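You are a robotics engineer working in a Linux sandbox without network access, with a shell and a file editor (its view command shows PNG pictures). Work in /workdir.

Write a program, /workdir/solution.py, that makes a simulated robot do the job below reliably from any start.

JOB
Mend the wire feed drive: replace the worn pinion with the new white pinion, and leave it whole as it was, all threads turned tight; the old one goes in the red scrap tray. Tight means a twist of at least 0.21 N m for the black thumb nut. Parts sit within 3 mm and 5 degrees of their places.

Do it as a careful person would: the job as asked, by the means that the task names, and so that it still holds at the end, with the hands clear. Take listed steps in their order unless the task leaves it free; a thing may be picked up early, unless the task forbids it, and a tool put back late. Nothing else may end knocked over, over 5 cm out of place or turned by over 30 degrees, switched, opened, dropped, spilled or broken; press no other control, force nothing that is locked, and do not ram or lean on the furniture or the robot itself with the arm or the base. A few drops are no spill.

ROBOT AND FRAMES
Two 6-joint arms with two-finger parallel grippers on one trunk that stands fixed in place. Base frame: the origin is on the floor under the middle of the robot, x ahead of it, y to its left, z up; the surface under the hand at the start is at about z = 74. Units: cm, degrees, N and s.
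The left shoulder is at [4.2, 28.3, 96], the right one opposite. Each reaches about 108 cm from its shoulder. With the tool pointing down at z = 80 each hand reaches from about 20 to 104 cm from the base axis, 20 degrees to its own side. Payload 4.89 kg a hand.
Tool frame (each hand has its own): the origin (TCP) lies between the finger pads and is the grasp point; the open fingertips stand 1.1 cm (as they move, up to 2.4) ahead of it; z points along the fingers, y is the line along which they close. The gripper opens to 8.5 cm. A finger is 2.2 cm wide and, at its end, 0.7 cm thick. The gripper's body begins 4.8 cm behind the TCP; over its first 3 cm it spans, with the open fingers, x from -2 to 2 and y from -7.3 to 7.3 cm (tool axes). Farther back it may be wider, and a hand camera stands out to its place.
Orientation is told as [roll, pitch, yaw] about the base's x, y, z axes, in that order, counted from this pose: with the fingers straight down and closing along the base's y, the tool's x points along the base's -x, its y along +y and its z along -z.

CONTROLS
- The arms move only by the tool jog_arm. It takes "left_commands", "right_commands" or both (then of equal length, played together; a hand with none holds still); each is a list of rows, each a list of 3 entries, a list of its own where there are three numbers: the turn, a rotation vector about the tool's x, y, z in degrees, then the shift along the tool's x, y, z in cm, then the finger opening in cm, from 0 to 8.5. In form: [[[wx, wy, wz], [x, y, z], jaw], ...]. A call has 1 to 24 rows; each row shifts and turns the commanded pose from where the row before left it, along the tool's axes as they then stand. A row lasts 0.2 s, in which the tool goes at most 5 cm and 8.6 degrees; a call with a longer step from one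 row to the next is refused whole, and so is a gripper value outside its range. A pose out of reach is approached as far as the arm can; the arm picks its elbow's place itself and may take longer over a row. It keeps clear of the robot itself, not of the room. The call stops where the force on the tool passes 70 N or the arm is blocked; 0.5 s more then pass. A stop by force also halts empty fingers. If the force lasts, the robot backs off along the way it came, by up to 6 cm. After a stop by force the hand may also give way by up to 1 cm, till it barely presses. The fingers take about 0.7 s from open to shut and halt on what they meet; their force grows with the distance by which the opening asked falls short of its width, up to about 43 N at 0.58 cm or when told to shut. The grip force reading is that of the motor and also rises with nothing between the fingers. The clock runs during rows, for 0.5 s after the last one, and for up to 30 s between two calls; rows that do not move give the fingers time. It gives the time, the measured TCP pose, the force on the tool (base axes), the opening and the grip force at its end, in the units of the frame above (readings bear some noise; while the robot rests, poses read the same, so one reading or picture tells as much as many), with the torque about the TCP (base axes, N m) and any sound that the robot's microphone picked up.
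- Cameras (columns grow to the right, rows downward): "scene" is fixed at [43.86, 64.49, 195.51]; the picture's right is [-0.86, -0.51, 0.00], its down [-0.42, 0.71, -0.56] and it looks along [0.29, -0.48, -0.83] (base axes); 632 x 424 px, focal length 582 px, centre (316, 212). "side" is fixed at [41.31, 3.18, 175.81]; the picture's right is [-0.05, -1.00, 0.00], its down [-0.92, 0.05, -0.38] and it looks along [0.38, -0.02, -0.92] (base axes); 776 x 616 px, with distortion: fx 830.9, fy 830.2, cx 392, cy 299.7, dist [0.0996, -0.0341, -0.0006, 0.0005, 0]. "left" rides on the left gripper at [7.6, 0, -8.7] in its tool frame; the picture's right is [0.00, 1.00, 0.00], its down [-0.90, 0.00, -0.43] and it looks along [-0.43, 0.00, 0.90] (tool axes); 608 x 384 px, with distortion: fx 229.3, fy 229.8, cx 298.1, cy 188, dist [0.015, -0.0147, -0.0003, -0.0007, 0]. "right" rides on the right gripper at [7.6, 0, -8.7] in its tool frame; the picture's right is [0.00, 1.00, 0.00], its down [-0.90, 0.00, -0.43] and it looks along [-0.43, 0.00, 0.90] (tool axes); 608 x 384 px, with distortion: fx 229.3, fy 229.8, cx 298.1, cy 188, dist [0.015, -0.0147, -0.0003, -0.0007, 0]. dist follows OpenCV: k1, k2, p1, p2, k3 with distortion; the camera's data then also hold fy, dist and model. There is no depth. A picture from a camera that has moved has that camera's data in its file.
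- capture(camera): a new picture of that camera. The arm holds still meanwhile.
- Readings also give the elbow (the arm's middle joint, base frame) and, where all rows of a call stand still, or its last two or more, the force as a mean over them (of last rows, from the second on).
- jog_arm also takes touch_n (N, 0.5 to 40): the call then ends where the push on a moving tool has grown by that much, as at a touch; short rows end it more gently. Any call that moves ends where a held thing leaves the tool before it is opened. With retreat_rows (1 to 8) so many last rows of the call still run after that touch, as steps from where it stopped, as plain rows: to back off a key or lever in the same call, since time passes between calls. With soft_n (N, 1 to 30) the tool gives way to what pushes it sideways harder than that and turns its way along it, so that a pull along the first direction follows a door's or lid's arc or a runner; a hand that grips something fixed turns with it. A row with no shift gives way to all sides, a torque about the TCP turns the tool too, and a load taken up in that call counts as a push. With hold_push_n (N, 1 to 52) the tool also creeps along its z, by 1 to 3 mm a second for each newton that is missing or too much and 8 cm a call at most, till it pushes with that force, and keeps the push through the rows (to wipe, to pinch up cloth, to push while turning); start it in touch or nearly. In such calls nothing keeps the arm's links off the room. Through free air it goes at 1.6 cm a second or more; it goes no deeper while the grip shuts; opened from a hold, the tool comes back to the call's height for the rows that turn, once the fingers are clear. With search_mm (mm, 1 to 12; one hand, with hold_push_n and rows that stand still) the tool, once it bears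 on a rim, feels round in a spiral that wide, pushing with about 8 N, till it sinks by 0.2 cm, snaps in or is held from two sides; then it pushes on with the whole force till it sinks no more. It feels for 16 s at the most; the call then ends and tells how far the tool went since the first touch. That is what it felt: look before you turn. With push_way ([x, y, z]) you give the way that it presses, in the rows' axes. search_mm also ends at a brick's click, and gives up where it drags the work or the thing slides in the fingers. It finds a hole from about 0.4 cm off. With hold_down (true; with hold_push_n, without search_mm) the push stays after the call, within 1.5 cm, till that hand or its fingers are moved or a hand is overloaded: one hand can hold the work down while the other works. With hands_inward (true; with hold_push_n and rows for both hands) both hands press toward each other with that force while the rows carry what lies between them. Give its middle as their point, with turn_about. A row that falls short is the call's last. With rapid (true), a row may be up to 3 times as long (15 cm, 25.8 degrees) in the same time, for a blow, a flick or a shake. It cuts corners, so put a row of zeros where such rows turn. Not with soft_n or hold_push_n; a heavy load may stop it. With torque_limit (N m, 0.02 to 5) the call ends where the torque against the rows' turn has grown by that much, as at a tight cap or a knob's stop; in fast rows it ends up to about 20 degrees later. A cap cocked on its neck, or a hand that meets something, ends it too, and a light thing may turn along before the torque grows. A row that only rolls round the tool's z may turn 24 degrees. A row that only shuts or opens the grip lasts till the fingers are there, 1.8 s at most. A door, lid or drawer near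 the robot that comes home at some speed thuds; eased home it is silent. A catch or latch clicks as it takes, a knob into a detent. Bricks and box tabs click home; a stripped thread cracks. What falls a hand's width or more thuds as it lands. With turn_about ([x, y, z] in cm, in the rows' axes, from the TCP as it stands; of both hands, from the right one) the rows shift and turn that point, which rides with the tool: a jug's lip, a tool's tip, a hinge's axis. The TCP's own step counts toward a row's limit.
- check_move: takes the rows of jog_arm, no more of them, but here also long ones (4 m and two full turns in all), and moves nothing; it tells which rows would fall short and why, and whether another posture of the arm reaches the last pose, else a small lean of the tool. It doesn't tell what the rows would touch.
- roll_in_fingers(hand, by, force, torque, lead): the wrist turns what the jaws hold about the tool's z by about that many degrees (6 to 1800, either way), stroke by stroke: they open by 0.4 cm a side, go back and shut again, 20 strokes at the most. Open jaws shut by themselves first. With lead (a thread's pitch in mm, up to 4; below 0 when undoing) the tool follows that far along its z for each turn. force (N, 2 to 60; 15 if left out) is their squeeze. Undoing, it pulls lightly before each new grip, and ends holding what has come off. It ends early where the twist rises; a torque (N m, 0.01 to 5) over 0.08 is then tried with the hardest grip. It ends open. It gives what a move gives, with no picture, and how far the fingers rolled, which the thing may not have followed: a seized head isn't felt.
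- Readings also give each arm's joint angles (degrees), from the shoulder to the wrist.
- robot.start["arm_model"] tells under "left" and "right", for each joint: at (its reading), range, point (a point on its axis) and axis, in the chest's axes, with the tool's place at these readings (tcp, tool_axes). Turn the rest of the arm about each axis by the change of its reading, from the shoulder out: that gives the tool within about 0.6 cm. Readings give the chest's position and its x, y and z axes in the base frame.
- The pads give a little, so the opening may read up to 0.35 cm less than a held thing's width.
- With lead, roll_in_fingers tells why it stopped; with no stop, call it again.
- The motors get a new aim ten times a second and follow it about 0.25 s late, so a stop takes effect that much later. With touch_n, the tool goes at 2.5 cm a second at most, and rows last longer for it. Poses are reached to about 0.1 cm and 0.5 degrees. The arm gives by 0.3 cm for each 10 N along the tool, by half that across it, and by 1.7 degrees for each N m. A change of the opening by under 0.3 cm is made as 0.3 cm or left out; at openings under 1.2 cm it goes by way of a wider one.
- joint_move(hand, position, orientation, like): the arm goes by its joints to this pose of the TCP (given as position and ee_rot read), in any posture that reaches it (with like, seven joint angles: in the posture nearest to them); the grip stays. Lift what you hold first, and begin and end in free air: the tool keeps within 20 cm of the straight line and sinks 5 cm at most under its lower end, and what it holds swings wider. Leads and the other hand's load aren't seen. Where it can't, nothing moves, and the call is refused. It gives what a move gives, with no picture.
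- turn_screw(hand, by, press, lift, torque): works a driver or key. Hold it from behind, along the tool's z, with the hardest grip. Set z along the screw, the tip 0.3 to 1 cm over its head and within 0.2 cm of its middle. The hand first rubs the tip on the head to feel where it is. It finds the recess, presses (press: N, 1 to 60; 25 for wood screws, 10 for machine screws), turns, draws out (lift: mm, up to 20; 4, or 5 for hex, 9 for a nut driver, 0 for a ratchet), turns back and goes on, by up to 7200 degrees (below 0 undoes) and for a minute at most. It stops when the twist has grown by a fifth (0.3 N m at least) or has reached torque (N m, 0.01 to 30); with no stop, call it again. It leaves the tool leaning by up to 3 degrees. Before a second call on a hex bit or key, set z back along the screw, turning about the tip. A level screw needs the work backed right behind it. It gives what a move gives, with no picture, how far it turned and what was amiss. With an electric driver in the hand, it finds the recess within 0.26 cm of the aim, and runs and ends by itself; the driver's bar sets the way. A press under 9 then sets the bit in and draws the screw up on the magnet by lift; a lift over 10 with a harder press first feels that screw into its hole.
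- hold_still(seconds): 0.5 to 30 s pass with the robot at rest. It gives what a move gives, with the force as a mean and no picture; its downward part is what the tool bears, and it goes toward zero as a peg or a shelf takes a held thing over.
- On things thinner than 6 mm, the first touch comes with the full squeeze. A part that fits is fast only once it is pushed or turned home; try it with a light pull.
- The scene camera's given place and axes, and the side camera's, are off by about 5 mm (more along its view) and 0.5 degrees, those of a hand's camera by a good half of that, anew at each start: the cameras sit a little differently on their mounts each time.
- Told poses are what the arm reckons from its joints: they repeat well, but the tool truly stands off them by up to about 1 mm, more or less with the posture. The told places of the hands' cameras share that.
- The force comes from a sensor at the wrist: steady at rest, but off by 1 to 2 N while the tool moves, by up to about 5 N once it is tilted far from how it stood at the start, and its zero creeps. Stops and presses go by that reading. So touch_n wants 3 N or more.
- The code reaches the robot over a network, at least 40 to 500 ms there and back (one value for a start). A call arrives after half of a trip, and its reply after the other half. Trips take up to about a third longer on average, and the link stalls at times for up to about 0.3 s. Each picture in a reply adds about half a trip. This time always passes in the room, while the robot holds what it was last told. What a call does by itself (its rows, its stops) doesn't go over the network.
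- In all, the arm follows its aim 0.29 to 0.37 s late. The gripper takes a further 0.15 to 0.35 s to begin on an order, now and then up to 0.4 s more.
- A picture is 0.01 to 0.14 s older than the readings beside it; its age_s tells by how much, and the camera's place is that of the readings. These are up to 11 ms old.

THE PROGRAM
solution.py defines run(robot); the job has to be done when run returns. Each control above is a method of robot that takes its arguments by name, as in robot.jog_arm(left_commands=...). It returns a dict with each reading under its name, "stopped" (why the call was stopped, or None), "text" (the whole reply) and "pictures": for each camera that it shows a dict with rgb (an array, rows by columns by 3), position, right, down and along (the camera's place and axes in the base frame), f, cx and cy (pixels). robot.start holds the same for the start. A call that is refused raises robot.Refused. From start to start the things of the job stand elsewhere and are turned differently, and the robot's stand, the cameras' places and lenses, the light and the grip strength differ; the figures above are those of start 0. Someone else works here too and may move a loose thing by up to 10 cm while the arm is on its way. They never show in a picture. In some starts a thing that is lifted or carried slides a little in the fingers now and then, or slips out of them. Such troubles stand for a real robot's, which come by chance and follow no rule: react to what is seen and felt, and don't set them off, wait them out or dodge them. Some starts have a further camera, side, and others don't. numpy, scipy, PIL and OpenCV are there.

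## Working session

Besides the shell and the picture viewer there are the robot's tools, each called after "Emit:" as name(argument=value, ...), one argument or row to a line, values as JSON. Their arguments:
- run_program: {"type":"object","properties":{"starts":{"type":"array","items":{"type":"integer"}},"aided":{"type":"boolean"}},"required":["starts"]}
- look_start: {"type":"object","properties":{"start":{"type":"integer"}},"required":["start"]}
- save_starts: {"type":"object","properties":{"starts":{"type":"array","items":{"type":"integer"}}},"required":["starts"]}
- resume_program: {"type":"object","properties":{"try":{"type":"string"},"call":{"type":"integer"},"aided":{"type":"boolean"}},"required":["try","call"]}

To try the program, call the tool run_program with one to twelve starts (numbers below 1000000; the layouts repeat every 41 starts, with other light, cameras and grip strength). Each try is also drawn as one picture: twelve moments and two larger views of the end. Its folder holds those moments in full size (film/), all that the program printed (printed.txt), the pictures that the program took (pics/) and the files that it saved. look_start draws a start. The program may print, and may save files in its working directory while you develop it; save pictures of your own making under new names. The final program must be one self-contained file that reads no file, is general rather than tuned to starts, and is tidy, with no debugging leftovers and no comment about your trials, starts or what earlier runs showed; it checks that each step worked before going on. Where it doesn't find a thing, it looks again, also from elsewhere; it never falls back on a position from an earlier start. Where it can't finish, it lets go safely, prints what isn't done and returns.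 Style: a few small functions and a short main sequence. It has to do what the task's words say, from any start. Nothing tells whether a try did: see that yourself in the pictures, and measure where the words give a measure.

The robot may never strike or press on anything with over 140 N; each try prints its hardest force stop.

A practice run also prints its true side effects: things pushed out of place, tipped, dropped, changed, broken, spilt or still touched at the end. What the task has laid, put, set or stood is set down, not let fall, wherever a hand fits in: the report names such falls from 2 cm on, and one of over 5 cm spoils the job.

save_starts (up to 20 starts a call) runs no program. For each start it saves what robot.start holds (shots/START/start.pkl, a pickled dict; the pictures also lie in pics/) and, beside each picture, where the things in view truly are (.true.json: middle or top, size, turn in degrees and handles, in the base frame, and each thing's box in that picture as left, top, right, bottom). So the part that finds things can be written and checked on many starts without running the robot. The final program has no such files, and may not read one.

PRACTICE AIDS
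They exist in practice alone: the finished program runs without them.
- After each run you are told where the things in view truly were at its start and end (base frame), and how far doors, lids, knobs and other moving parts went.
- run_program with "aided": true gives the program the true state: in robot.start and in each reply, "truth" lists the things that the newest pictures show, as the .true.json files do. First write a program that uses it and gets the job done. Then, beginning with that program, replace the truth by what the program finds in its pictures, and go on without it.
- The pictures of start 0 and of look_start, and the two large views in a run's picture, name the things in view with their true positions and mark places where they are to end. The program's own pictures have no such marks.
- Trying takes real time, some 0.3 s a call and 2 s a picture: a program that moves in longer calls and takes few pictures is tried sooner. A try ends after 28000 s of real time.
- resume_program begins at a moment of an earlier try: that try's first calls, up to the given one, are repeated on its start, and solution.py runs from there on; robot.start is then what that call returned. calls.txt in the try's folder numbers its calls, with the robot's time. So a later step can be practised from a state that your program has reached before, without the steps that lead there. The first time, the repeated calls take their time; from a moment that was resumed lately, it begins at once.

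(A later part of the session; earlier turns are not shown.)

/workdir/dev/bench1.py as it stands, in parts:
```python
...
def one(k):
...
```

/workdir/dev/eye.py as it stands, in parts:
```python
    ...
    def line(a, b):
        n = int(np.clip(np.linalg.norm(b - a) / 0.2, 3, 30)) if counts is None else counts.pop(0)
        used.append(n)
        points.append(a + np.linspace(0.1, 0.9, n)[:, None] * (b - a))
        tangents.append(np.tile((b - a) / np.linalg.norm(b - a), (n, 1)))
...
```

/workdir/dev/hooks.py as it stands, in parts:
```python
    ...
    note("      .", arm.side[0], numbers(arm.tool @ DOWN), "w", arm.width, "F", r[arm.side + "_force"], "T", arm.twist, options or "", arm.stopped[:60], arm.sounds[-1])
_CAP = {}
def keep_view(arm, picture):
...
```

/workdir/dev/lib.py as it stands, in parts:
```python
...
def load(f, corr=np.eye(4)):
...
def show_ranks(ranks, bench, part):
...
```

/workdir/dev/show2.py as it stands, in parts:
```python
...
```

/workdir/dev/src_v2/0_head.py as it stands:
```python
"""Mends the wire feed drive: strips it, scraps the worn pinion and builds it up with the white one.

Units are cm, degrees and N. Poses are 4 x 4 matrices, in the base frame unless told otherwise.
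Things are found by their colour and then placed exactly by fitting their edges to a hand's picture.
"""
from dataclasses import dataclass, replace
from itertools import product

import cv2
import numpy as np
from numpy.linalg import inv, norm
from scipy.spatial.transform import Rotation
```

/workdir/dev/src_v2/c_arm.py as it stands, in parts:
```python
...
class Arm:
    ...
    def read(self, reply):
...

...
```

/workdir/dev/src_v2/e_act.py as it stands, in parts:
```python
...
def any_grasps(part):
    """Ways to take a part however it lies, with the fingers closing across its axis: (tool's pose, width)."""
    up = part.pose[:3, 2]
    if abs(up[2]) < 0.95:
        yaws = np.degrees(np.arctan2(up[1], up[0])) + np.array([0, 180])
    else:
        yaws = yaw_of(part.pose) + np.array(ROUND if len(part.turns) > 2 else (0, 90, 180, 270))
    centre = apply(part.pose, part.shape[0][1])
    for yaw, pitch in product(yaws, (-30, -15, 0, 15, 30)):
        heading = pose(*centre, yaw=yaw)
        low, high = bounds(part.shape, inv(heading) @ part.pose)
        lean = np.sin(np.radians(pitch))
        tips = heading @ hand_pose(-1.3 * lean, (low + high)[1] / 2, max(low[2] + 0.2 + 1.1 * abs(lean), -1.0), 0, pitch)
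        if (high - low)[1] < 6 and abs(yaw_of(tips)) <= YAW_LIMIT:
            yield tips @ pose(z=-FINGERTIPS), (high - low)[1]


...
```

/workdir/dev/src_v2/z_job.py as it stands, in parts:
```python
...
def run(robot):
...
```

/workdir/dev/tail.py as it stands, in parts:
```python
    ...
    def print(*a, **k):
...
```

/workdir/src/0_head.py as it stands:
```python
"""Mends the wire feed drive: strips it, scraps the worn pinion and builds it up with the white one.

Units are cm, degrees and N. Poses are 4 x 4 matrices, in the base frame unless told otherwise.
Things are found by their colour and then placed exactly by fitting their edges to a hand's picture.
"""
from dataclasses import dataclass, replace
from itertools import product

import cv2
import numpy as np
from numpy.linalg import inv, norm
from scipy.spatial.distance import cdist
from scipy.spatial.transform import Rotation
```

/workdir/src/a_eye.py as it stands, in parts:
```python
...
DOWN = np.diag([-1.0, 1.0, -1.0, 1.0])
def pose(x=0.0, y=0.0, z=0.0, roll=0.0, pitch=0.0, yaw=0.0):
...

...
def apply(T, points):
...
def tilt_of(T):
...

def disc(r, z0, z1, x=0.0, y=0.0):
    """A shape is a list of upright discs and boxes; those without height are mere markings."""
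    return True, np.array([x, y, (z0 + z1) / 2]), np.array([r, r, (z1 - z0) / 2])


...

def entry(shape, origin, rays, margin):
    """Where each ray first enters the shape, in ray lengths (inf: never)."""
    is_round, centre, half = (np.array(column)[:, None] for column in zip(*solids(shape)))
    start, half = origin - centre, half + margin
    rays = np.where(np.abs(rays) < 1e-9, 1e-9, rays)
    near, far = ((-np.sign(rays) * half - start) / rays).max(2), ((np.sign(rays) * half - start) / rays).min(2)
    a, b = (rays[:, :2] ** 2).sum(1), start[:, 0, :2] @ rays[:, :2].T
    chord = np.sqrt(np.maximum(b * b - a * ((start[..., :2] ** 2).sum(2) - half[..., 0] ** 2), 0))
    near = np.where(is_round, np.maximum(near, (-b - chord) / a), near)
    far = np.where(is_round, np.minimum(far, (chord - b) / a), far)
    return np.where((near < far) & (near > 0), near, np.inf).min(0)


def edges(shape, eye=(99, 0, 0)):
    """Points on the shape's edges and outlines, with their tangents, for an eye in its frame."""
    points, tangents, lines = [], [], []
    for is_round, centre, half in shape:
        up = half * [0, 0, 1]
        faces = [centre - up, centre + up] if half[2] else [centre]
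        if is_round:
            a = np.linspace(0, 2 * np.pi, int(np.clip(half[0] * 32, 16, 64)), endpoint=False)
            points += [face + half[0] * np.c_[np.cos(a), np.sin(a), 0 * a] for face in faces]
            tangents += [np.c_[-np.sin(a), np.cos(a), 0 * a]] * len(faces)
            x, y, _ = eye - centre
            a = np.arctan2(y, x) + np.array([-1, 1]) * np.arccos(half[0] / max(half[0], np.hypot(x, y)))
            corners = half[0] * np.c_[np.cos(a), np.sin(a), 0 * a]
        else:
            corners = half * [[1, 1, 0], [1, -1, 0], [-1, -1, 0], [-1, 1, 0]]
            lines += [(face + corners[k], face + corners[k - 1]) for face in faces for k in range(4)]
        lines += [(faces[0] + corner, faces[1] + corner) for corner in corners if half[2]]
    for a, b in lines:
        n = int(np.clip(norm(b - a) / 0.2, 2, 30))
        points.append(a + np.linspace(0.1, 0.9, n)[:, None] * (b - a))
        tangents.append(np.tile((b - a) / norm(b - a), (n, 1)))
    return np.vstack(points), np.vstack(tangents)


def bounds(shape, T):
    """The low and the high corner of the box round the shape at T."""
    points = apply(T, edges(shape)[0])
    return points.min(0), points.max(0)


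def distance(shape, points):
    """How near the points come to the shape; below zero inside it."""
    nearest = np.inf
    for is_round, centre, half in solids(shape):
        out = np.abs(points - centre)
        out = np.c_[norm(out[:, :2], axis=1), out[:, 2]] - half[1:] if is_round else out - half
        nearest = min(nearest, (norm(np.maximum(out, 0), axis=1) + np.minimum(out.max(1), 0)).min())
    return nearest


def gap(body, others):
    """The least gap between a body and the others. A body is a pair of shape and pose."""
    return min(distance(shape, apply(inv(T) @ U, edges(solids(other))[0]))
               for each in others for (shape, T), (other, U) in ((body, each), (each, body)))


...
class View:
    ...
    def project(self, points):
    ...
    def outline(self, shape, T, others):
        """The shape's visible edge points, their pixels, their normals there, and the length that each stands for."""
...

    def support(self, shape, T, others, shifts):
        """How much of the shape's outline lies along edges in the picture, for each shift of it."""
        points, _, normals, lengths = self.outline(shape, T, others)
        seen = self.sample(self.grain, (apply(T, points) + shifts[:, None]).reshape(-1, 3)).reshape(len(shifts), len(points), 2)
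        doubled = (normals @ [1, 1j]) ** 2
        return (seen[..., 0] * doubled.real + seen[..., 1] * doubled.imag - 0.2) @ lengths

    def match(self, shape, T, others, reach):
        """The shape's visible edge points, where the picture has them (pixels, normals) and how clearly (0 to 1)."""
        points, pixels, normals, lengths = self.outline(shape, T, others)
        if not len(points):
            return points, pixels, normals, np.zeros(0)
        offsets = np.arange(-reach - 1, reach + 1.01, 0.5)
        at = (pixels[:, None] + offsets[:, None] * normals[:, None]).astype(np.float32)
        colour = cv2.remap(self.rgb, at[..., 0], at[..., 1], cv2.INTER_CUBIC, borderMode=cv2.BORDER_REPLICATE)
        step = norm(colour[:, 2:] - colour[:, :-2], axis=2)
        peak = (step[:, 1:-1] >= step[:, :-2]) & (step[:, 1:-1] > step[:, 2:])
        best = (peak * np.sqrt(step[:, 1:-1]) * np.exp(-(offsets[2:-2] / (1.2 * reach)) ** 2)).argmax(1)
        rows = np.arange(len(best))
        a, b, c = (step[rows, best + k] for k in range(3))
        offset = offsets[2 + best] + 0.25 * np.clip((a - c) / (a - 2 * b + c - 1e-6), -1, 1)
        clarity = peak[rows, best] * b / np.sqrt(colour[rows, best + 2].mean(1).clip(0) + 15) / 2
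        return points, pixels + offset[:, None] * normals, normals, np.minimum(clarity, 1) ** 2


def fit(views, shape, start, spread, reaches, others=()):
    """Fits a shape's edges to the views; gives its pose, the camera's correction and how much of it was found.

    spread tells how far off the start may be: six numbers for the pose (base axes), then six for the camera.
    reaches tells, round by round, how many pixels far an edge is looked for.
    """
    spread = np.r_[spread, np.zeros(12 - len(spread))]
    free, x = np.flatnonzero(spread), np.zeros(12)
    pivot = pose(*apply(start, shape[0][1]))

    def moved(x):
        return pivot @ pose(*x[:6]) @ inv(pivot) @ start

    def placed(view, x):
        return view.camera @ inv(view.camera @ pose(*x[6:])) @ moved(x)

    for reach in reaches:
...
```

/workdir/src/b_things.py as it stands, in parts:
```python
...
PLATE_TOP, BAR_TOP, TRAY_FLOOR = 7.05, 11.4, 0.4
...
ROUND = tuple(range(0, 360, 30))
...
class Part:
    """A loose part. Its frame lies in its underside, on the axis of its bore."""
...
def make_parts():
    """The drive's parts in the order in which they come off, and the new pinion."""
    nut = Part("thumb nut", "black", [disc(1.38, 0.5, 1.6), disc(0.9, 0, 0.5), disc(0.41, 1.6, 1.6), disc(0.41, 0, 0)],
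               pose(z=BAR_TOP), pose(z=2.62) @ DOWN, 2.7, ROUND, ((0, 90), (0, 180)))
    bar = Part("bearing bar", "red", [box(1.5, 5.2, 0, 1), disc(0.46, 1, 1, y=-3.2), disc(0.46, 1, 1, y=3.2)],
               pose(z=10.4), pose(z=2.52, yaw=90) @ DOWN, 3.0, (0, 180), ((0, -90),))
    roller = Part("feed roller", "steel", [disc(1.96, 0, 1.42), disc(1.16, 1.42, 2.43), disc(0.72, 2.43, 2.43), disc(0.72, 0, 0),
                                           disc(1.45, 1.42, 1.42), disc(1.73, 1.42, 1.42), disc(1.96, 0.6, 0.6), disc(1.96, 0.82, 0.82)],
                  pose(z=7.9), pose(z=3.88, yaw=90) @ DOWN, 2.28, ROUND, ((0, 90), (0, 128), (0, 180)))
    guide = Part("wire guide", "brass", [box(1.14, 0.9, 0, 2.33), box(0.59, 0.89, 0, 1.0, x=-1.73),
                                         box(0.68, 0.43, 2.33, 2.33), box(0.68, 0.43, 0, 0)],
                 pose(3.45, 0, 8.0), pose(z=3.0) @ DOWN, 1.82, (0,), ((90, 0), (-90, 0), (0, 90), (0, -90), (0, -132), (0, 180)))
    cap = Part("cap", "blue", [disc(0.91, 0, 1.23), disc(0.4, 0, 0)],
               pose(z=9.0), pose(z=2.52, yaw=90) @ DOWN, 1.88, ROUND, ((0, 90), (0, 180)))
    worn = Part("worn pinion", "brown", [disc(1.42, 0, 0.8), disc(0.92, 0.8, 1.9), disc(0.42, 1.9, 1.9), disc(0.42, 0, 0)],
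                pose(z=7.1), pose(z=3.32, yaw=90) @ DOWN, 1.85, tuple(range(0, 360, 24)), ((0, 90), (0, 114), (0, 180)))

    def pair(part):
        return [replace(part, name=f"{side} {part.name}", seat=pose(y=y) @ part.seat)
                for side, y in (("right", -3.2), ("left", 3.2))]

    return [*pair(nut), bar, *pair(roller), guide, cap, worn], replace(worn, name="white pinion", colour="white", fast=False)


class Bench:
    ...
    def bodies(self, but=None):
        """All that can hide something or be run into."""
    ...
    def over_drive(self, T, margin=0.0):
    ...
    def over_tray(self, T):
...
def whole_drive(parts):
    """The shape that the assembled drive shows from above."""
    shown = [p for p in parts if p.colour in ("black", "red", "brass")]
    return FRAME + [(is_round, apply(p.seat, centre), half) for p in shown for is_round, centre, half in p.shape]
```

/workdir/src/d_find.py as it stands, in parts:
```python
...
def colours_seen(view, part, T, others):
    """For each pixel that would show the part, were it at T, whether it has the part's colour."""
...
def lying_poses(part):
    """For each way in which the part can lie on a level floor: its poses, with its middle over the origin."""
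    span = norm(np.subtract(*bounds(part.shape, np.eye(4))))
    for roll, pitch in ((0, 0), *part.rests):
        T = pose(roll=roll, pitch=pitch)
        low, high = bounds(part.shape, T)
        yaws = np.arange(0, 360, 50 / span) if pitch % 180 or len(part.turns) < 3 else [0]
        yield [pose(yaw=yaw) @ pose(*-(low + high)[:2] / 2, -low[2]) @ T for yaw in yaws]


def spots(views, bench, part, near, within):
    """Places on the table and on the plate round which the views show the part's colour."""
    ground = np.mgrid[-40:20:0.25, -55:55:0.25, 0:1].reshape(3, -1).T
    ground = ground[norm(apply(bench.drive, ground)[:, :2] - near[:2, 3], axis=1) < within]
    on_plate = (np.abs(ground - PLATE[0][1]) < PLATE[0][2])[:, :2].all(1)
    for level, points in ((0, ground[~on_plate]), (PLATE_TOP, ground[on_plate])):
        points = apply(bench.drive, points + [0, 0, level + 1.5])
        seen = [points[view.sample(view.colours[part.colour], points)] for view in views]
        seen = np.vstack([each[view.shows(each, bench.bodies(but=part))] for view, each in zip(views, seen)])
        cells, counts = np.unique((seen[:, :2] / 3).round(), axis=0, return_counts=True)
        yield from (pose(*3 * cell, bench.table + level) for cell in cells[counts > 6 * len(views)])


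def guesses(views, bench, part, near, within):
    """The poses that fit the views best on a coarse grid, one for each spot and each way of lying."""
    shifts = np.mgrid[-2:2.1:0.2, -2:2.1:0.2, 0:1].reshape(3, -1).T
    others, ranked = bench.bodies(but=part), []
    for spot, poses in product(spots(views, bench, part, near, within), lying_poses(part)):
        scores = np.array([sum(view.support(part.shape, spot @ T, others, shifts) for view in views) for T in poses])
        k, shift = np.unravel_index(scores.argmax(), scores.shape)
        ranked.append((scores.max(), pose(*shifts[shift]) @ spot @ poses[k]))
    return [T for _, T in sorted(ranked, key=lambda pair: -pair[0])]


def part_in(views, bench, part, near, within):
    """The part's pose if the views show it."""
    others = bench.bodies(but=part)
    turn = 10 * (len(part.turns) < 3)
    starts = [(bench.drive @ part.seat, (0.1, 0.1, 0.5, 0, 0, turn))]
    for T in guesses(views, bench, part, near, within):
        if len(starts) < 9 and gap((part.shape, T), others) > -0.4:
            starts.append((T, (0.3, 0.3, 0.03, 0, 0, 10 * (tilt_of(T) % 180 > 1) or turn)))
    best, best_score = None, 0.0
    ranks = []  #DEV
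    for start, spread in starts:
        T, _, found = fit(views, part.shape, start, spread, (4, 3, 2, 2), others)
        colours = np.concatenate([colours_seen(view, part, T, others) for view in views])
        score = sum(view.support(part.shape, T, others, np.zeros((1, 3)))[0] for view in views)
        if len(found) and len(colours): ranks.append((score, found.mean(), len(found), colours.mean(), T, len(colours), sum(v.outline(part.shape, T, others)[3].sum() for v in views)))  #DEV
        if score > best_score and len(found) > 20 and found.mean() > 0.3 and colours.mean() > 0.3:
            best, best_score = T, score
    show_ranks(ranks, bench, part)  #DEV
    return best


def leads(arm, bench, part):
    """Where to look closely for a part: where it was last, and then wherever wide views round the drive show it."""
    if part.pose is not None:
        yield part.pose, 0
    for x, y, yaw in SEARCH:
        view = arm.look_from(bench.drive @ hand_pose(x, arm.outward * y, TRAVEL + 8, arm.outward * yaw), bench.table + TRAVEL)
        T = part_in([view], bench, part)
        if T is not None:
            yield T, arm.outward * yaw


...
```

View /workdir/v/a.png

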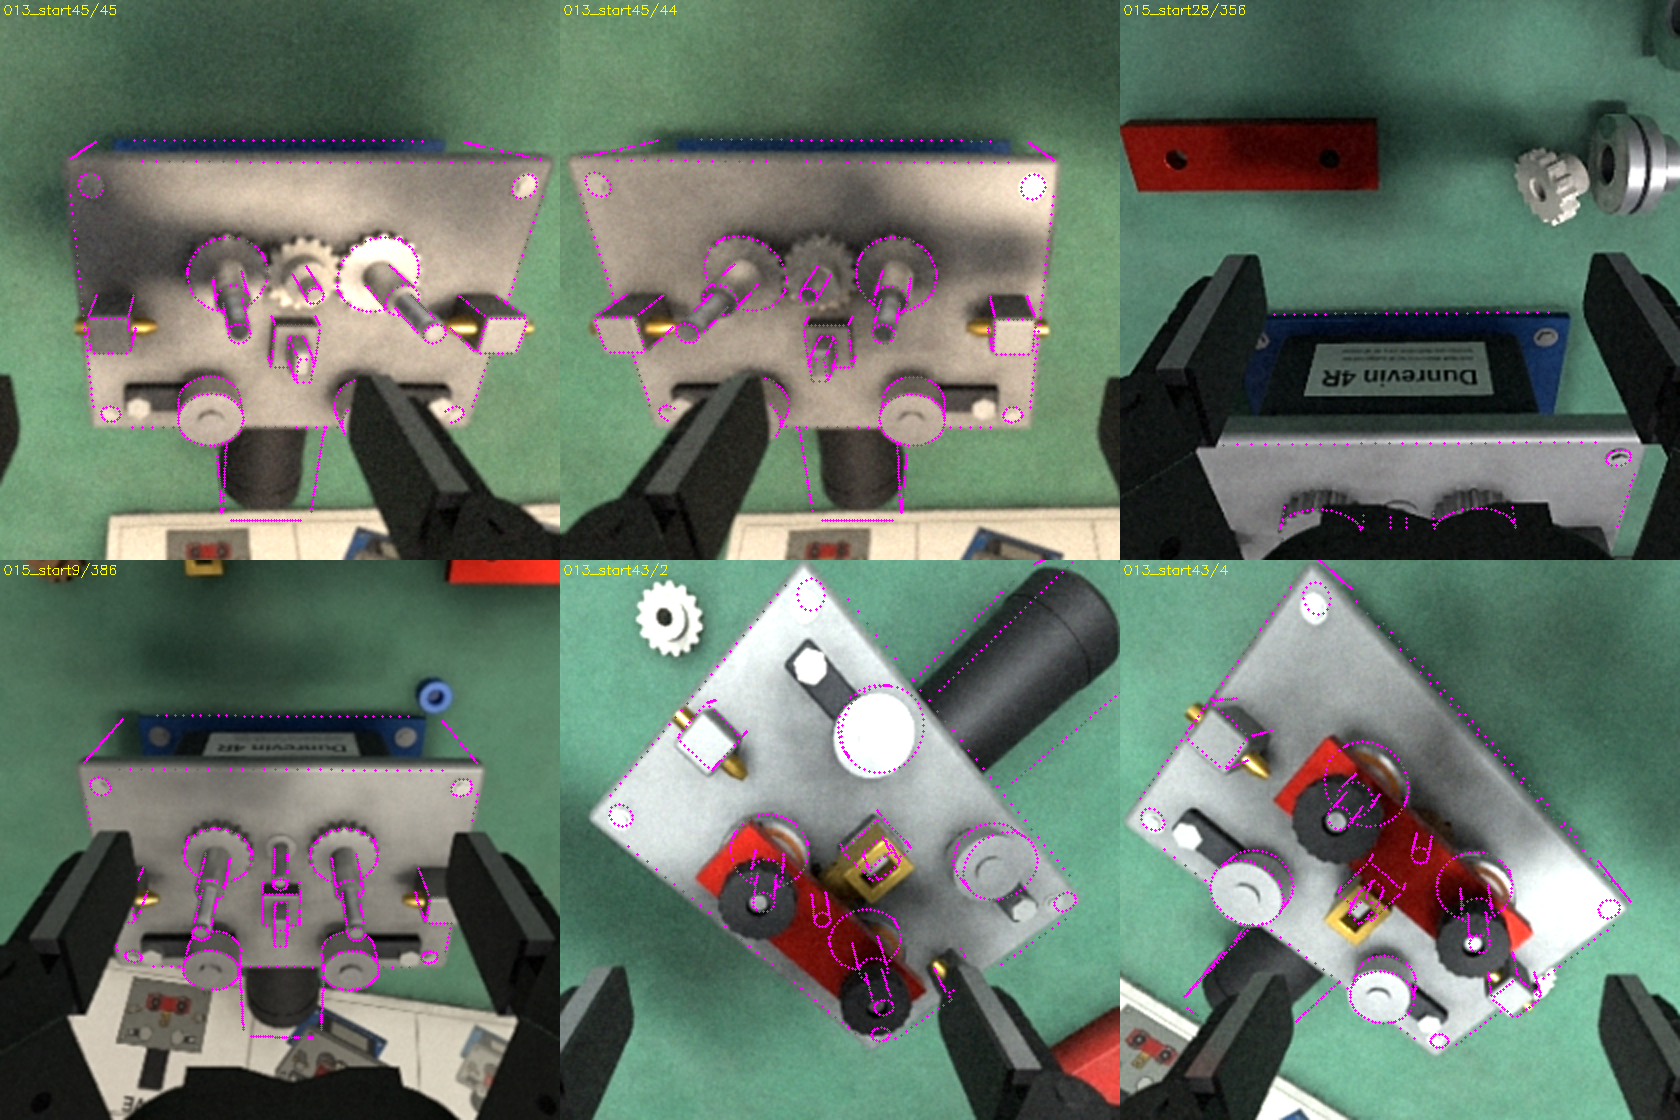

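```bash
cd /workdir; python - <<'EOF'
s=open('src/a_eye.py').read()
old=s[s.index('def disc('):s.index('def entry(')]
new='''class Piece(NamedTuple):
    """A shape is a list of upright discs and boxes; those without height are mere markings."""
    is_round: bool
    centre: np.ndarray
    half: np.ndarray
    teeth: float = 0.0      # by which 15 teeth stand out of a disc


def disc(r, z0, z1, x=0.0, y=0.0, teeth=0.0):
    return Piece(True, np.array([x, y, (z0 + z1) / 2]), np.array([r, r, (z1 - z0) / 2]), teeth)


def box(half_x, half_y, z0, z1, x=0.0, y=0.0):
    return Piece(False, np.array([x, y, (z0 + z1) / 2]), np.array([half_x, half_y, (z1 - z0) / 2]))


def solids(shape):
    return [piece for piece in shape if piece.half[2] > 0]


'''
s=s.replace(old,new)
s=s.replace("is_round, centre, half = (np.array","is_round, centre, half, _ = (np.array")
s=s.replace('''    for is_round, centre, half in shape:
        up''','''    for is_round, centre, half, teeth in shape:
        up''')
s=s.replace('''            a = np.linspace(0, 2 * np.pi, int(np.clip(half[0] * 32, 16, 64)), endpoint=False)
            points += [face + half[0] * np.c_[np.cos(a), np.sin(a), 0 * a] for face in faces]
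            tangents += [np.c_[-np.sin(a), np.cos(a), 0 * a]] * len(faces)
''','''            a = np.linspace(0, 2 * np.pi, 90 if teeth else int(np.clip(half[0] * 32, 16, 64)), endpoint=False)
            ring = (half[0] + teeth * np.cos(7.5 * a[:, None]) ** 2) * np.c_[np.cos(a), np.sin(a), 0 * a]
            chords = np.roll(ring, 1, 0) - np.roll(ring, -1, 0)
            points += [face + ring for face in faces]
            tangents += [chords / norm(chords, axis=1)[:, None]] * len(faces)
''')
s=s.replace("points = apply(T, edges(shape)[0])\n    return points.min","points = apply(T, edges([piece._replace(teeth=0.0) for piece in shape])[0])\n    return points.min")
s=s.replace("for is_round, centre, half in solids(shape):\n        out","for is_round, centre, half, _ in solids(shape):\n        out")
s=s.replace('''    return min(distance(shape, apply(inv(T) @ U, edges(solids(other))[0]))
''','''    return min(distance(shape, apply(inv(T) @ U, np.vstack([other[0].centre, edges(solids(other))[0]])))
''')
s=s.replace("shape[0][1]","shape[0].centre")
s=s.replace('''    def support(self''','''    def discount(self, bodies):
        """Wipes the edges of things that are known, so that nothing else is seen in them."""
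        for shape, T in bodies:
            _, pixels, normals, _ = self.outline(shape, T, bodies)
            for pixel, along in zip(pixels, 4 * normals[:, ::-1] * [1, -1]):
                cv2.line(self.grain, (pixel - along).round().astype(int), (pixel + along).round().astype(int), (0, 0), 2)

    def support(self''')
open('src/a_eye.py','w').write(s)
h=open('src/0_head.py').read()
h=h.replace("from itertools import product\n","from itertools import product\nfrom typing import NamedTuple\n")
open('src/0_head.py','w').write(h)
s=open('src/b_things.py').read()
s=s.replace("[(is_round, apply(p.seat, centre), half) for p in shown for is_round, centre, half in p.shape]","[piece._replace(centre=apply(p.seat, piece.centre)) for p in shown for piece in p.shape]")
old=s[s.index('    worn = Part('):s.index('    def pair(')]
new='''    worn = Part("worn pinion", "brown", [disc(1.42, 0, 0.8), disc(0.92, 0.8, 1.9), disc(0.42, 1.9, 1.9), disc(0.42, 0, 0)],
                pose(z=7.1), pose(z=3.32, yaw=90) @ DOWN, 1.85, ROUND, ((0, 90), (0, 114), (0, 180)))
    new = replace(worn, name="white pinion", colour="white", shape=[disc(1.42, 0, 0.8, teeth=0.25), *worn.shape[1:]],
                  seat=pose(z=7.1, yaw=15), grip=pose(z=3.32, yaw=75) @ DOWN, turns=tuple(range(0, 360, 24)), fast=False)

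'''
s=s.replace(old,new).replace('replace(worn, name="white pinion", colour="white", fast=False)','new')
open('src/b_things.py','w').write(s)
s=open('src/e_act.py').read()
s=s.replace("part.shape[0][1]","part.shape[0].centre")
open('src/e_act.py','w').write(s)
s=open('src/d_find.py').read()
s=s.replace("PLATE[0][1]","PLATE[0].centre").replace("PLATE[0][2]","PLATE[0].half")
s=s.replace("yield from (pose(*3 * cell, bench.table + level) for cell in cells[counts > 6 * len(views)])","for cell in cells[counts > 6 * len(views)]:\n            yield pose(*3 * cell, bench.table + level + TRAY_FLOOR * bench.over_tray(pose(*3 * cell)))")
s=s.replace('''        yaws = np.arange(0, 360, 50 / span) if pitch % 180 or len(part.turns) < 3 else [0]
''','''        if pitch % 180 or len(part.turns) < 3:
            yaws = np.arange(0, 360, 50 / span)
        else:
            yaws = range(0, 24, 4) if part.shape[0].teeth else [0]
''')
s=s.replace("turn = 10 * (len(part.turns) < 3)\n","turn = 10 * (part.turns != ROUND)\n    for view in views:\n        view.discount(others)\n")
open('src/d_find.py','w').write(s)
EOF
cd dev; time python bench1.py 'pair and ("pinion" in name or k in (150,255,209))' v
```

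```text
15 42 29 worn pinion pair t 0 ok | R s30/130 f0.59 c0.83 t0 e0.11 | W s2/97 f0.37 c0.71 t180 e0.13
18 42 40 worn pinion pair t 0 ok | R s19/133 f0.53 c0.93 t0 e0.33 | W s2/74 f0.25 c0.13 t114 e2.05
20 42 44 white pinion pair t 0 ok | R s26/103 f0.73 c0.96 t0 e0.10 | W s7/79 f0.51 c0.91 t180 e0.13
21 42 46 white pinion pair t 0 ok | R s7/143 f0.68 c0.90 t0 e0.20 | W s5/109 f0.25 c0.91 t90 e4.92
37 43 29 worn pinion pair t 0 ok | R s37/127 f0.67 c0.80 t0 e0.05 | W s9/94 f0.50 c0.69 t180 e0.08
40 43 40 worn pinion pair t 0 ok | R s16/131 f0.50 c0.91 t0 e0.21 | W s10/98 f0.53 c0.96 t180 e0.54
42 43 44 white pinion pair t 0 ok | R s28/101 f0.74 c0.96 t0 e0.07 | W s7/78 f0.53 c0.89 t180 e0.14
43 43 46 white pinion pair t 0 ok | R s9/139 f0.72 c0.91 t0 e0.10 | W s6/104 f0.32 c0.39 t90 e6.30
72 44 37 worn pinion pair t 0 ok | R s22/133 f0.53 c0.84 t0 e0.18 | W s2/99 f0.36 c0.71 t180 e0.15
75 44 48 worn pinion pair t 0 ok | R s35/134 f0.60 c0.97 t0 e0.15 | W s7/75 f0.27 c0.02 t114 e2.48
77 44 51 white pinion pair t 0 ok | R s29/105 f0.74 c0.96 t0 e0.15 | W s25/101 f0.48 c0.55 t114 e13.89
78 44 53 white pinion pair t 0 ok | R s8/144 f0.67 c0.82 t0 e0.15 | W s7/108 f0.22 c0.40 t90 e6.04
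94 45 29 worn pinion pair t 0 ok | R s23/133 f0.55 c0.69 t0 e0.14 | W s-0/99 f0.41 c0.60 t180 e0.20
97 45 40 worn pinion pair t 0 ok | R s31/135 f0.61 c0.95 t0 e0.07 | W s2/110 f0.44 c0.80 t114 e0.40
99 45 43 white pinion pair t 0 ok | R s31/105 f0.68 c0.98 t0 e0.16 | W s9/81 f0.49 c0.93 t180 e0.27
100 45 45 white pinion pair t 0 ok | R s5/146 f0.60 c0.91 t0 e0.20 | W s2/112 f0.27 c0.85 t90 e4.48
116 17 29 worn pinion pair t 0 ok | R s31/129 f0.58 c0.79 t0 e0.10 | W s6/96 f0.37 c0.68 t180 e0.09
150 17 161 right feed roller pair t 0 ok | R s118/277 f0.71 c0.77 t0 e0.09 | W s46/158 f0.57 c0.72 t180 e0.09
155 17 417 white pinion pair t 0 ok | R s43/152 f0.69 c0.94 t0 e0.15 | W s8/120 f0.40 c0.82 t180 e0.11
156 17 420 white pinion pair t 90 ok | R s7/104 f0.50 c0.92 t90 e0.15 | W s-3/73 f0.26 c0.60 t114 e1.14
173 28 29 worn pinion pair t 0 ok | R s36/131 f0.70 c0.85 t0 e0.16 | W s4/98 f0.50 c0.71 t180 e0.61
209 28 207 right feed roller pair t 90 ok | R s68/200 f0.72 c0.67 t90 e0.16 | W s67/238 f0.56 c0.69 t90 e5.74
213 28 353 white pinion pair t 0 none | R - | W s-4/86 f0.45 c0.76 t90 e9.83
214 28 356 white pinion pair t 114 ok | R s14/97 f0.71 c0.98 t114 e0.16 | W s14/98 f0.60 c0.82 t90 e3.33
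216 28 364 white pinion pair t 180 ok | R s42/121 f0.76 c0.94 t180 e0.12 | W s8/85 f0.46 c0.86 t90 e7.24
218 28 367 white pinion pair t 180 ok | R s42/122 f0.78 c0.94 t180 e0.13 | W s10/79 f0.64 c0.58 t90 e9.02
220 28 370 white pinion pair t 180 ok | R s42/122 f0.76 c0.93 t180 e0.12 | W s9/37 f0.74 c0.48 t90 e7.87
222 28 373 white pinion pair t 90 ok | R s10/106 f0.68 c0.96 t90 e0.13 | W s-5/76 f0.34 c0.65 t114 e0.88
224 28 376 white pinion pair t 90 ok | R s23/133 f0.71 c0.94 t90 e0.15 | W s16/78 f0.54 c0.76 t90 e8.42
226 28 379 white pinion pair t 90 ok | R s15/132 f0.67 c0.94 t90 e0.11 | W s10/52 f0.72 c0.72 t90 e7.66
228 28 382 white pinion pair t 0 ok | R s38/154 f0.75 c0.92 t0 e0.13 | W s30/172 f0.55 c0.60 t0 e6.32
255 28 436 left feed roller pair t 110 WRONG | R - | W s9/184 f0.42 c0.96 t128 e0.14
261 28 462 white pinion pair t 0 ok | R s42/150 f0.81 c0.93 t0 e0.12 | W s3/122 f0.48 c0.80 t180 e0.14
263 28 507 white pinion pair t 0 none | R - | W s-9/45 f0.35 c0.87 t0 e85.76
280 3 29 worn pinion pair t 0 ok | R s38/130 f0.69 c0.84 t0 e0.11 | W s9/96 f0.46 c0.71 t180 e0.14
319 3 139 white pinion pair t 0 ok | R s32/103 f0.75 c0.97 t0 e0.10 | W s22/84 f0.59 c0.52 t114 e13.63
320 3 142 white pinion pair t 90 ok | R s11/106 f0.63 c0.94 t90 e0.13 | W s-3/75 f0.35 c0.82 t114 e0.42
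322 3 145 white pinion pair t 180 ok | R s47/120 f0.80 c0.94 t180 e0.12 | W s-1/122 f0.37 c0.79 t114 e0.99
324 3 148 white pinion pair t 90 ok | R s11/105 f0.63 c0.96 t90 e0.18 | W s0/76 f0.39 c0.77 t114 e0.53
326 3 151 white pinion pair t 0 ok | R s41/152 f0.74 c0.94 t0 e0.11 | W s10/121 f0.44 c0.81 t180 e0.18
339 3 192 white pinion pair t 0 ok | R s56/152 f0.75 c0.98 t0 e0.17 | W s13/121 f0.45 c0.86 t180 e0.15
360 9 29 worn pinion pair t 0 ok | R s26/128 f0.58 c0.83 t0 e0.12 | W s4/95 f0.39 c0.70 t180 e0.10
390 9 354 white pinion pair t 0 ok | R s30/102 f0.71 c0.97 t0 e0.13 | W s8/78 f0.49 c0.92 t180 e0.12
391 9 357 white pinion pair t 90 ok | R s8/102 f0.58 c0.94 t90 e0.09 | W s-4/74 f0.33 c0.82 t114 e0.37
Counter({('ok', True): 41, ('none', True): 2, ('WRONG', True): 1}) time mean 8.9 max 36.3
real	3m18.295s
user	6m32.622s
sys	0m0.489s
```

```bash
cd /workdir; python - <<'EOF'
s=open('src/a_eye.py').read()
old=s[s.index('    def support(self'):s.index('    def match(self')]
new='''    def support(self, shape, T, others, shifts):
        """How much of the shape's outline lies along edges in the picture, for each level shift of it."""
        points, pixels, normals, lengths = self.outline(shape, T, others)
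        if not len(points):
            return np.zeros(len(shifts))
        slopes = [self.project(apply(T, points) + step) - self.project(apply(T, points) - step) for step in np.eye(3)[:2]]
        at = (pixels + np.tensordot(shifts / 2, slopes, 1)).astype(np.float32)
        doubled = (normals @ [1, 1j]) ** 2
        wanted = np.c_[doubled.real, doubled.imag] * lengths[:, None]
        return np.tensordot(cv2.remap(self.grain, at, None, cv2.INTER_LINEAR), wanted) - 0.2 * lengths.sum()

'''
s=s.replace(old,new)
open('src/a_eye.py','w').write(s)
s=open('src/d_find.py').read()
s=s.replace('''    shifts = np.mgrid[-2:2.1:0.2, -2:2.1:0.2, 0:1].reshape(3, -1).T
    others, ranked = bench.bodies(but=part), []
''','''    shifts, ranked = np.mgrid[-2:2.1:0.2, -2:2.1:0.2].reshape(2, -1).T, []
''').replace("spot @ T, others, shifts","spot @ T, [], shifts").replace("np.zeros((1, 3))","np.zeros((1, 2))")
open('src/d_find.py','w').write(s)
EOF
cd dev; cat > prof.py <<'EOF'
from bench1 import *
import cProfile,pstats
cProfile.run('print(one(%s)[:6])'%sys.argv[1],'/tmp/p'); pstats.Stats('/tmp/p').sort_stats('cumtime').print_stats(22)
EOF
mv prof.py pr_of.py; python pr_of.py 177 | cut -c1-150 | tail -32
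```

```text
Sat Dec 26 10:36:53 2026    /tmp/p

         5231171 function calls (5230795 primitive calls) in 6.276 seconds

   Ordered by: cumulative time
   List reduced from 302 to 22 due to restriction <22>

   ncalls  tottime  percall  cumtime  percall filename:lineno(function)
        1    0.000    0.000    6.276    6.276 {built-in method builtins.exec}
        1    0.001    0.001    6.276    6.276 <string>:1(<module>)
        1    0.000    0.000    6.276    6.276 /workdir/dev/bench1.py:7(one)
        1    0.001    0.001    6.157    6.157 /workdir/src/d_find.py:137(part_in)
      941    0.005    0.000    5.422    0.006 {built-in method builtins.sum}
     1866    0.179    0.000    5.353    0.003 /workdir/src/a_eye.py:238(support)
        1    0.003    0.003    5.331    5.331 /workdir/src/d_find.py:127(guesses)
     2772    0.009    0.000    5.293    0.002 /workdir/src/d_find.py:131(<genexpr>)
     1972    0.148    0.000    4.204    0.002 /workdir/src/a_eye.py:221(outline)
     2169    0.717    0.000    2.446    0.001 /workdir/src/a_eye.py:73(edges)
     1977    0.029    0.000    1.305    0.001 /workdir/src/a_eye.py:199(shows)
     2013    0.026    0.000    1.258    0.001 /workdir/src/a_eye.py:195(depth)
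     5299    0.506    0.000    1.136    0.000 /workdir/src/a_eye.py:60(entry)
    13759    0.407    0.000    0.882    0.000 /workdir/src/a_eye.py:182(project)
    40454    0.640    0.000    0.640    0.000 {method 'reduce' of 'numpy.ufunc' objects}
     1928    0.545    0.000    0.545    0.000 {remap}
        9    0.004    0.000    0.327    0.036 /workdir/src/a_eye.py:267(fit)
    11019    0.005    0.000    0.276    0.000 {method 'min' of 'numpy.ndarray' objects}
```

```bash
cd /workdir; python - <<'EOF'
s=open('src/a_eye.py').read()
old=s[s.index('    for a, b in lines:'):s.index('def bounds(')]
new='''    starts, ends = np.transpose(lines, (1, 0, 2))
    lengths = norm(ends - starts, axis=1, keepdims=True)
    counts = np.clip(lengths // 0.2, 2, 40)
    line, k = np.nonzero(np.arange(40) < counts)
    points.append(starts[line] + (ends - starts)[line] * (k[:, None] + 0.5) / counts[line])
    return np.vstack(points), np.vstack([*tangents, ((ends - starts) / lengths)[line]])


'''
s=s.replace(old,new)
open('src/a_eye.py','w').write(s)
EOF
cd dev; time python bench1.py 'pair'; cp last.pkl pairs.pkl
```

```text
13 42 26 cap pair t 0 ok | R s24/53 f0.77 c0.96 t0 e0.11 | W s21/69 f0.61 c0.96 t180 e0.11
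21 42 46 white pinion pair t 0 ok | R s4/142 f0.67 c0.90 t0 e0.20 | W s5/109 f0.26 c0.91 t90 e4.83
35 43 26 cap pair t 0 ok | R s25/52 f0.78 c0.95 t0 e0.10 | W s22/68 f0.63 c0.95 t180 e0.11
43 43 46 white pinion pair t 0 WRONG | R s7/139 f0.72 c0.91 t0 e0.10 | W s7/104 f0.35 c0.39 t90 e5.98
44 43 62 cap pair t 0 WRONG | R s-2/54 f0.82 c0.94 t0 e0.12 | W s1/24 f0.50 c0.42 t0 e2.33
78 44 53 white pinion pair t 0 ok | R s5/144 f0.67 c0.82 t0 e0.15 | W s7/108 f0.22 c0.40 t90 e6.04
92 45 26 cap pair t 0 ok | R s23/55 f0.72 c0.98 t0 e0.16 | W s19/71 f0.57 c0.98 t180 e0.15
114 17 26 cap pair t 0 ok | R s24/53 f0.70 c0.98 t0 e0.11 | W s20/69 f0.55 c0.98 t180 e0.10
171 28 26 cap pair t 0 ok | R s24/53 f0.78 c0.97 t0 e0.11 | W s21/69 f0.63 c0.97 t180 e0.11
194 28 101 cap pair t 0 ok | R s26/53 f0.82 c0.95 t0 e0.07 | W s23/69 f0.65 c0.94 t180 e0.07
209 28 207 right feed roller pair t 90 ok | R s65/200 f0.72 c0.67 t90 e0.16 | W s61/238 f0.55 c0.69 t90 e5.77
213 28 353 white pinion pair t 0 none | R - | W s-5/114 f0.40 c0.97 t90 e13.22
214 28 356 white pinion pair t 114 WRONG | R s12/97 f0.71 c0.98 t114 e0.16 | W s13/98 f0.60 c0.82 t90 e3.33
238 28 400 wire guide pair t 90 none | R - | W s-6/100 f0.30 c0.21 t90 e2.19
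242 28 410 cap pair t 0 ok | R s27/54 f0.81 c0.95 t0 e0.14 | W s24/70 f0.65 c0.95 t180 e0.14
255 28 436 left feed roller pair t 110 WRONG | R - | W s7/184 f0.43 c0.96 t128 e0.14
263 28 507 white pinion pair t 0 none | R - | W s-9/45 f0.35 c0.87 t0 e85.76
278 3 26 cap pair t 0 ok | R s25/53 f0.70 c0.96 t0 e0.11 | W s22/69 f0.56 c0.95 t180 e0.12
316 3 114 right feed roller pair t 0 none | R - | W s-22/113 f0.04 c0.00 t90 e5.79
334 3 168 cap pair t 0 ok | R s27/53 f0.79 c0.93 t0 e0.16 | W s23/69 f0.62 c0.93 t180 e0.18
388 9 96 right feed roller pair t 0 none | R - | W s-10/70 f0.09 c0.05 t90 e7.03
398 9 401 cap pair t 0 ok | R s24/52 f0.79 c0.97 t0 e0.15 | W s21/68 f0.62 c0.97 t180 e0.14
Counter({('ok', True): 203, ('none', True): 5, ('WRONG', True): 4}) time mean 2.3 max 14.3
real	4m11.353s
user	8m13.592s
sys	0m1.048s
```

```bash
cd /workdir/dev; cat > tune.py <<'EOF'
from t8 import *
cases=pickle.load(open('/workdir/dev/cases.pkl','rb')); R=pickle.load(open(sys.argv[1],'rb'))
# rank: good, err, support, f, n, c, T, npix, L
def ev(fn,ok,show=False):
    m=[]; bad=[]; none=[]
    for r in R:
        if not r[2]: continue
        c=[(fn(x),x[0],x) for x in r[-1] if ok(x)]
        g=[s for s,good,x in c if good]; w=[s for s,good,x in c if not good]
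        if w and max(w)>0 and (not g or max(w)>max(g)): bad.append(r[0])
        elif not g or max(g)<=0: none.append(r[0])
        else: m.append((max([0]+w)/max(g),r[0]))
    m.sort(reverse=True)
    return 'bad',bad,'none',none,[(round(a,2),b) for a,b in m[:6]]
np.set_printoptions(legacy='1.25')
for ks,tau in [(0,.3),(0,.4),(0,.5),(1,.3),(1,.4),(1,.5),(2,.4),(2,.5),(4,.5)]:
    print(ks,tau,*ev(lambda x: ks*x[2]+x[4]*(x[3]-tau), lambda x: x[5]>.3 and x[4]>20))
G=[(x[3],x[5],x[2]/x[8],r[0],cases[r[0]][2],cases[r[0]][4]['tilt']) for r in R for x in [max((x for x in r[-1] if x[0]),key=lambda x:x[2]+x[4]*(x[3]-.4),default=None)] if x is not None]
for j in range(3): print([(round(g[j],2),*g[3:]) for g in sorted(G,key=lambda g:g[j])[:10]])
W=[(x[3],x[5],x[2]/x[8],r[0],cases[r[0]][2],round(x[1],1),x[4]) for r in R for x in r[-1] if x[1]>2.5 and x[5]>.3 and x[4]>20]
print([(*np.round(g[:3],2),*g[3:]) for g in sorted(W,key=lambda g:-g[0])[:25]])
EOF
python tune.py pairs.pkl
```

```text
0 0.3 bad [213, 255, 263] none [238, 316, 388] [(0.93, 35), (0.89, 171), (0.87, 334), (0.87, 194), (0.86, 242), (0.86, 278)]
0 0.4 bad [213, 255] none [238, 263, 316, 388] [(0.87, 40), (0.87, 296), (0.85, 188), (0.83, 35), (0.82, 190), (0.81, 135)]
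0 0.5 bad [40] none [156, 213, 238, 255, 263, 316, 388] [(0.9, 296), (0.87, 188), (0.83, 190), (0.83, 135), (0.82, 330), (0.81, 226)]
1 0.3 bad [213, 255] none [238, 263, 316, 388] [(0.91, 35), (0.89, 171), (0.87, 334), (0.87, 242), (0.87, 194), (0.86, 278)]
1 0.4 bad [213, 255] none [238, 263, 316, 388] [(0.84, 35), (0.82, 296), (0.82, 171), (0.81, 188), (0.81, 242), (0.8, 334)]
1 0.5 bad [] none [213, 238, 255, 263, 316, 388] [(0.98, 40), (0.83, 296), (0.82, 188), (0.8, 135), (0.8, 226), (0.79, 139)]
2 0.4 bad [255] none [213, 238, 263, 316, 388] [(0.85, 35), (0.83, 171), (0.83, 242), (0.82, 334), (0.82, 194), (0.81, 398)]
2 0.5 bad [] none [213, 238, 255, 263, 316, 388] [(0.8, 296), (0.8, 40), (0.8, 188), (0.79, 139), (0.79, 135), (0.79, 226)]
4 0.5 bad [] none [213, 238, 255, 263, 316, 388] [(0.82, 242), (0.81, 35), (0.81, 171), (0.8, 334), (0.8, 194), (0.79, 398)]
[(0.5, 156, 'white pinion', 90), (0.5, 40, 'worn pinion', 0), (0.53, 72, 'worn pinion', 0), (0.53, 18, 'worn pinion', 0), (0.55, 94, 'worn pinion', 0), (0.57, 386, 'right feed roller', 90), (0.58, 116, 'worn pinion', 0), (0.58, 360, 'worn pinion', 0), (0.58, 391, 'white pinion', 90), (0.58, 396, 'cap', 90)]
[(0.57, 366, 'wire guide', 90), (0.6, 249, 'left thumb nut', 90), (0.6, 304, 'right thumb nut', 90), (0.62, 245, 'left thumb nut', 90), (0.63, 142, 'right thumb nut', 90), (0.63, 146, 'right thumb nut', 90), (0.63, 206, 'right feed roller', 90), (0.64, 382, 'right thumb nut', 90), (0.65, 310, 'right thumb nut', 90), (0.65, 258, 'left feed roller', 127)]
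[(-0.04, 44, 'cap', 0), (0.02, 100, 'white pinion', 0), (0.03, 21, 'white pinion', 0), (0.03, 78, 'white pinion', 0), (0.05, 43, 'white pinion', 0), (0.06, 156, 'white pinion', 90), (0.08, 391, 'white pinion', 90), (0.09, 324, 'white pinion', 90), (0.1, 222, 'white pinion', 90), (0.1, 226, 'white pinion', 90)]
[(0.75, 0.7, 0.45, 254, 'left feed roller', 5.4, 351), (0.75, 0.7, 0.45, 254, 'left feed roller', 5.4, 351), (0.75, 0.7, 0.45, 254, 'left feed roller', 5.4, 351), (0.75, 0.7, 0.45, 254, 'left feed roller', 5.4, 351), (0.73, 0.88, 0.08, 220, 'white pinion', 7.5, 244), (0.73, 0.9, 0.2, 226, 'white pinion', 8.0, 251), (0.7, 0.68, 0.29, 211, 'right feed roller', 5.6, 419), (0.67, 0.66, 0.14, 226, 'white pinion', 7.1, 263), (0.64, 0.56, 0.09, 226, 'white pinion', 6.8, 283), (0.64, 0.58, 0.12, 218, 'white pinion', 9.0, 345), (0.64, 0.55, 0.22, 220, 'white pinion', 8.4, 209), (0.62, 0.46, 0.21, 77, 'white pinion', 13.7, 378), (0.62, 0.45, 0.24, 319, 'white pinion', 13.7, 379), (0.6, 0.82, 0.13, 214, 'white pinion', 3.3, 388), (0.6, 0.82, 0.13, 214, 'white pinion', 3.3, 388), (0.6, 0.82, 0.13, 214, 'white pinion', 3.3, 388), (0.56, 0.6, 0.18, 228, 'white pinion', 6.3, 438), (0.55, 0.68, 0.1, 228, 'white pinion', 5.6, 389), (0.55, 0.69, 0.26, 209, 'right feed roller', 5.8, 539), (0.55, 0.69, 0.26, 209, 'right feed roller', 5.8, 539), (0.54, 0.76, 0.19, 224, 'white pinion', 8.4, 380), (0.54, 0.76, 0.19, 224, 'white pinion', 8.4, 380), (0.54, 0.62, 0.04, 226, 'white pinion', 6.3, 406), (0.54, 0.62, 0.04, 226, 'white pinion', 6.3, 406), (0.53, 0.63, 0.09, 214, 'white pinion', 8.2, 353)]
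```

```bash
cd /workdir; python - <<'EOF'
s=open('src/d_find.py').read()
old=s[s.index('def part_in('):s.index('def leads(')]
new='''def rate(views, part, start, spread, others):
    """Fits the part to the views. Gives a score, above zero if it is believable, and the pose."""
    T, _, found = fit(views, part.shape, start, spread, (5, 4, 3, 2, 2), others)
    colours = np.concatenate([colours_seen(view, part, T, others) for view in views])
    if len(found) < 20 or colours.sum() <= 0.4 * len(colours):
        return 0.0, T
    score = (found - 0.5).sum() + 2 * sum(view.support(part.shape, T, others, np.zeros((1, 2)))[0] for view in views)
    RANKS.append((score, found.mean(), len(found), colours.mean(), T, len(colours), sum(v.outline(part.shape, T, others)[3].sum() for v in views)))  #DEV
    return score, T


def part_in(views, bench, part, near, within):
    """The part's pose if the views show it."""
    others, turn = bench.bodies(but=part), 10 * (part.turns != ROUND)
    for view in views:
        view.discount(others)
    starts = [(bench.drive @ part.seat, (0.1, 0.1, 0.5, 0, 0, turn))]
    for T in guesses(views, bench, part, near, within):
        if len(starts) < 9 and all(norm(T - other) > 0.6 for other, _ in starts) and gap((part.shape, T), others) > -0.4:
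            upright_on_table = tilt_of(T) < 1 and not bench.over_drive(T, 2)
            starts.append((T, (0.3, 0.3, 0.03, 0, 0, turn) if upright_on_table else (0.3, 0.3, 0.2, 10, 10, 10)))
    score, T = max((rate(views, part, *start, others) for start in starts), key=lambda pair: pair[0])
    show_ranks(RANKS, bench, part); RANKS.clear()  #DEV
    return T if score > 0 else None


'''
s=s.replace(old,new)
open('src/d_find.py','w').write(s)
EOF
cd dev; echo 'RANKS=[]' >> lib.py; sed -i 's/^_CAP = {}/_CAP = {}; RANKS = []/' hooks.py; (python bench1.py 'pair and (tilt>0 and k%2 or "pinion" in name and tilt>0 or k in (255,40,18,43,44))' ; cp last.pkl pairs.pkl; timeout 400 python bench1.py 'not pair and k%3==0'; cp last.pkl wide.pkl)
```

```text
40 43 40 worn pinion pair t 0 ok | R s39/131 f0.53 c0.91 t0 e0.23 | W s35/96 f0.58 c0.97 t175 e0.48
255 28 436 left feed roller pair t 110 WRONG | R - | W s0/51 f0.51 c0.97 t131 e11.90
Counter({('ok', True): 42, ('WRONG', True): 1}) time mean 2.3 max 9.8
6 42 15 right feed roller wide t 0 WRONG | R s27/55 f0.59 c0.81 t0 e0.09 | W s55/39 f0.64 c0.67 t123 e9.12
30 43 18 left feed roller wide t 0 WRONG | R s32/54 f0.61 c0.83 t0 e0.13 | W s88/36 f0.80 c0.45 t125 e35.89
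63 44 21 left feed roller wide t 0 WRONG | R s8/57 f0.54 c0.77 t0 e0.07 | W s104/39 f0.76 c0.86 t124 e7.40
87 45 18 left feed roller wide t 0 WRONG | R s-25/57 f0.44 c0.81 t0 e0.19 | W s80/39 f0.68 c0.75 t123 e8.35
147 17 154 right thumb nut wide t 90 none | R - | W s-42/30 f0.20 c0.54 t0 e44.47
153 17 165 right feed roller wide t 90 none | R - | W s-6/43 f0.40 c0.56 t173 e22.35
162 28 12 bearing bar wide t 0 WRONG | R s60/83 f0.84 c0.94 t0 e0.10 | W s68/64 f0.68 c0.55 t86 e35.10
273 3 18 left feed roller wide t 0 WRONG | R s35/55 f0.62 c0.80 t0 e0.15 | W s82/36 f0.76 c0.58 t125 e35.87
315 3 101 right feed roller wide t 90 none | R - | W s-34/53 f0.34 c0.57 t0 e13.97
336 3 180 left feed roller wide t 0 WRONG | R - | W s226/85 f0.89 c0.78 t0 e11.14
351 9 15 right feed roller wide t 0 WRONG | R s7/55 f0.53 c0.85 t0 e0.04 | W s73/36 f0.72 c0.49 t124 e29.64
399 9 408 left thumb nut wide t 0 WRONG | R - | W s60/25 f0.86 c0.73 t89 e27.29
Counter({('ok', False): 50, ('WRONG', False): 9, ('none', False): 3}) time mean 6.9 max 26.9
```

```bash
cd /workdir/dev; python show2.py 6,30,63,147,153,162,315,336,351,399
```

```text
(no output)
```

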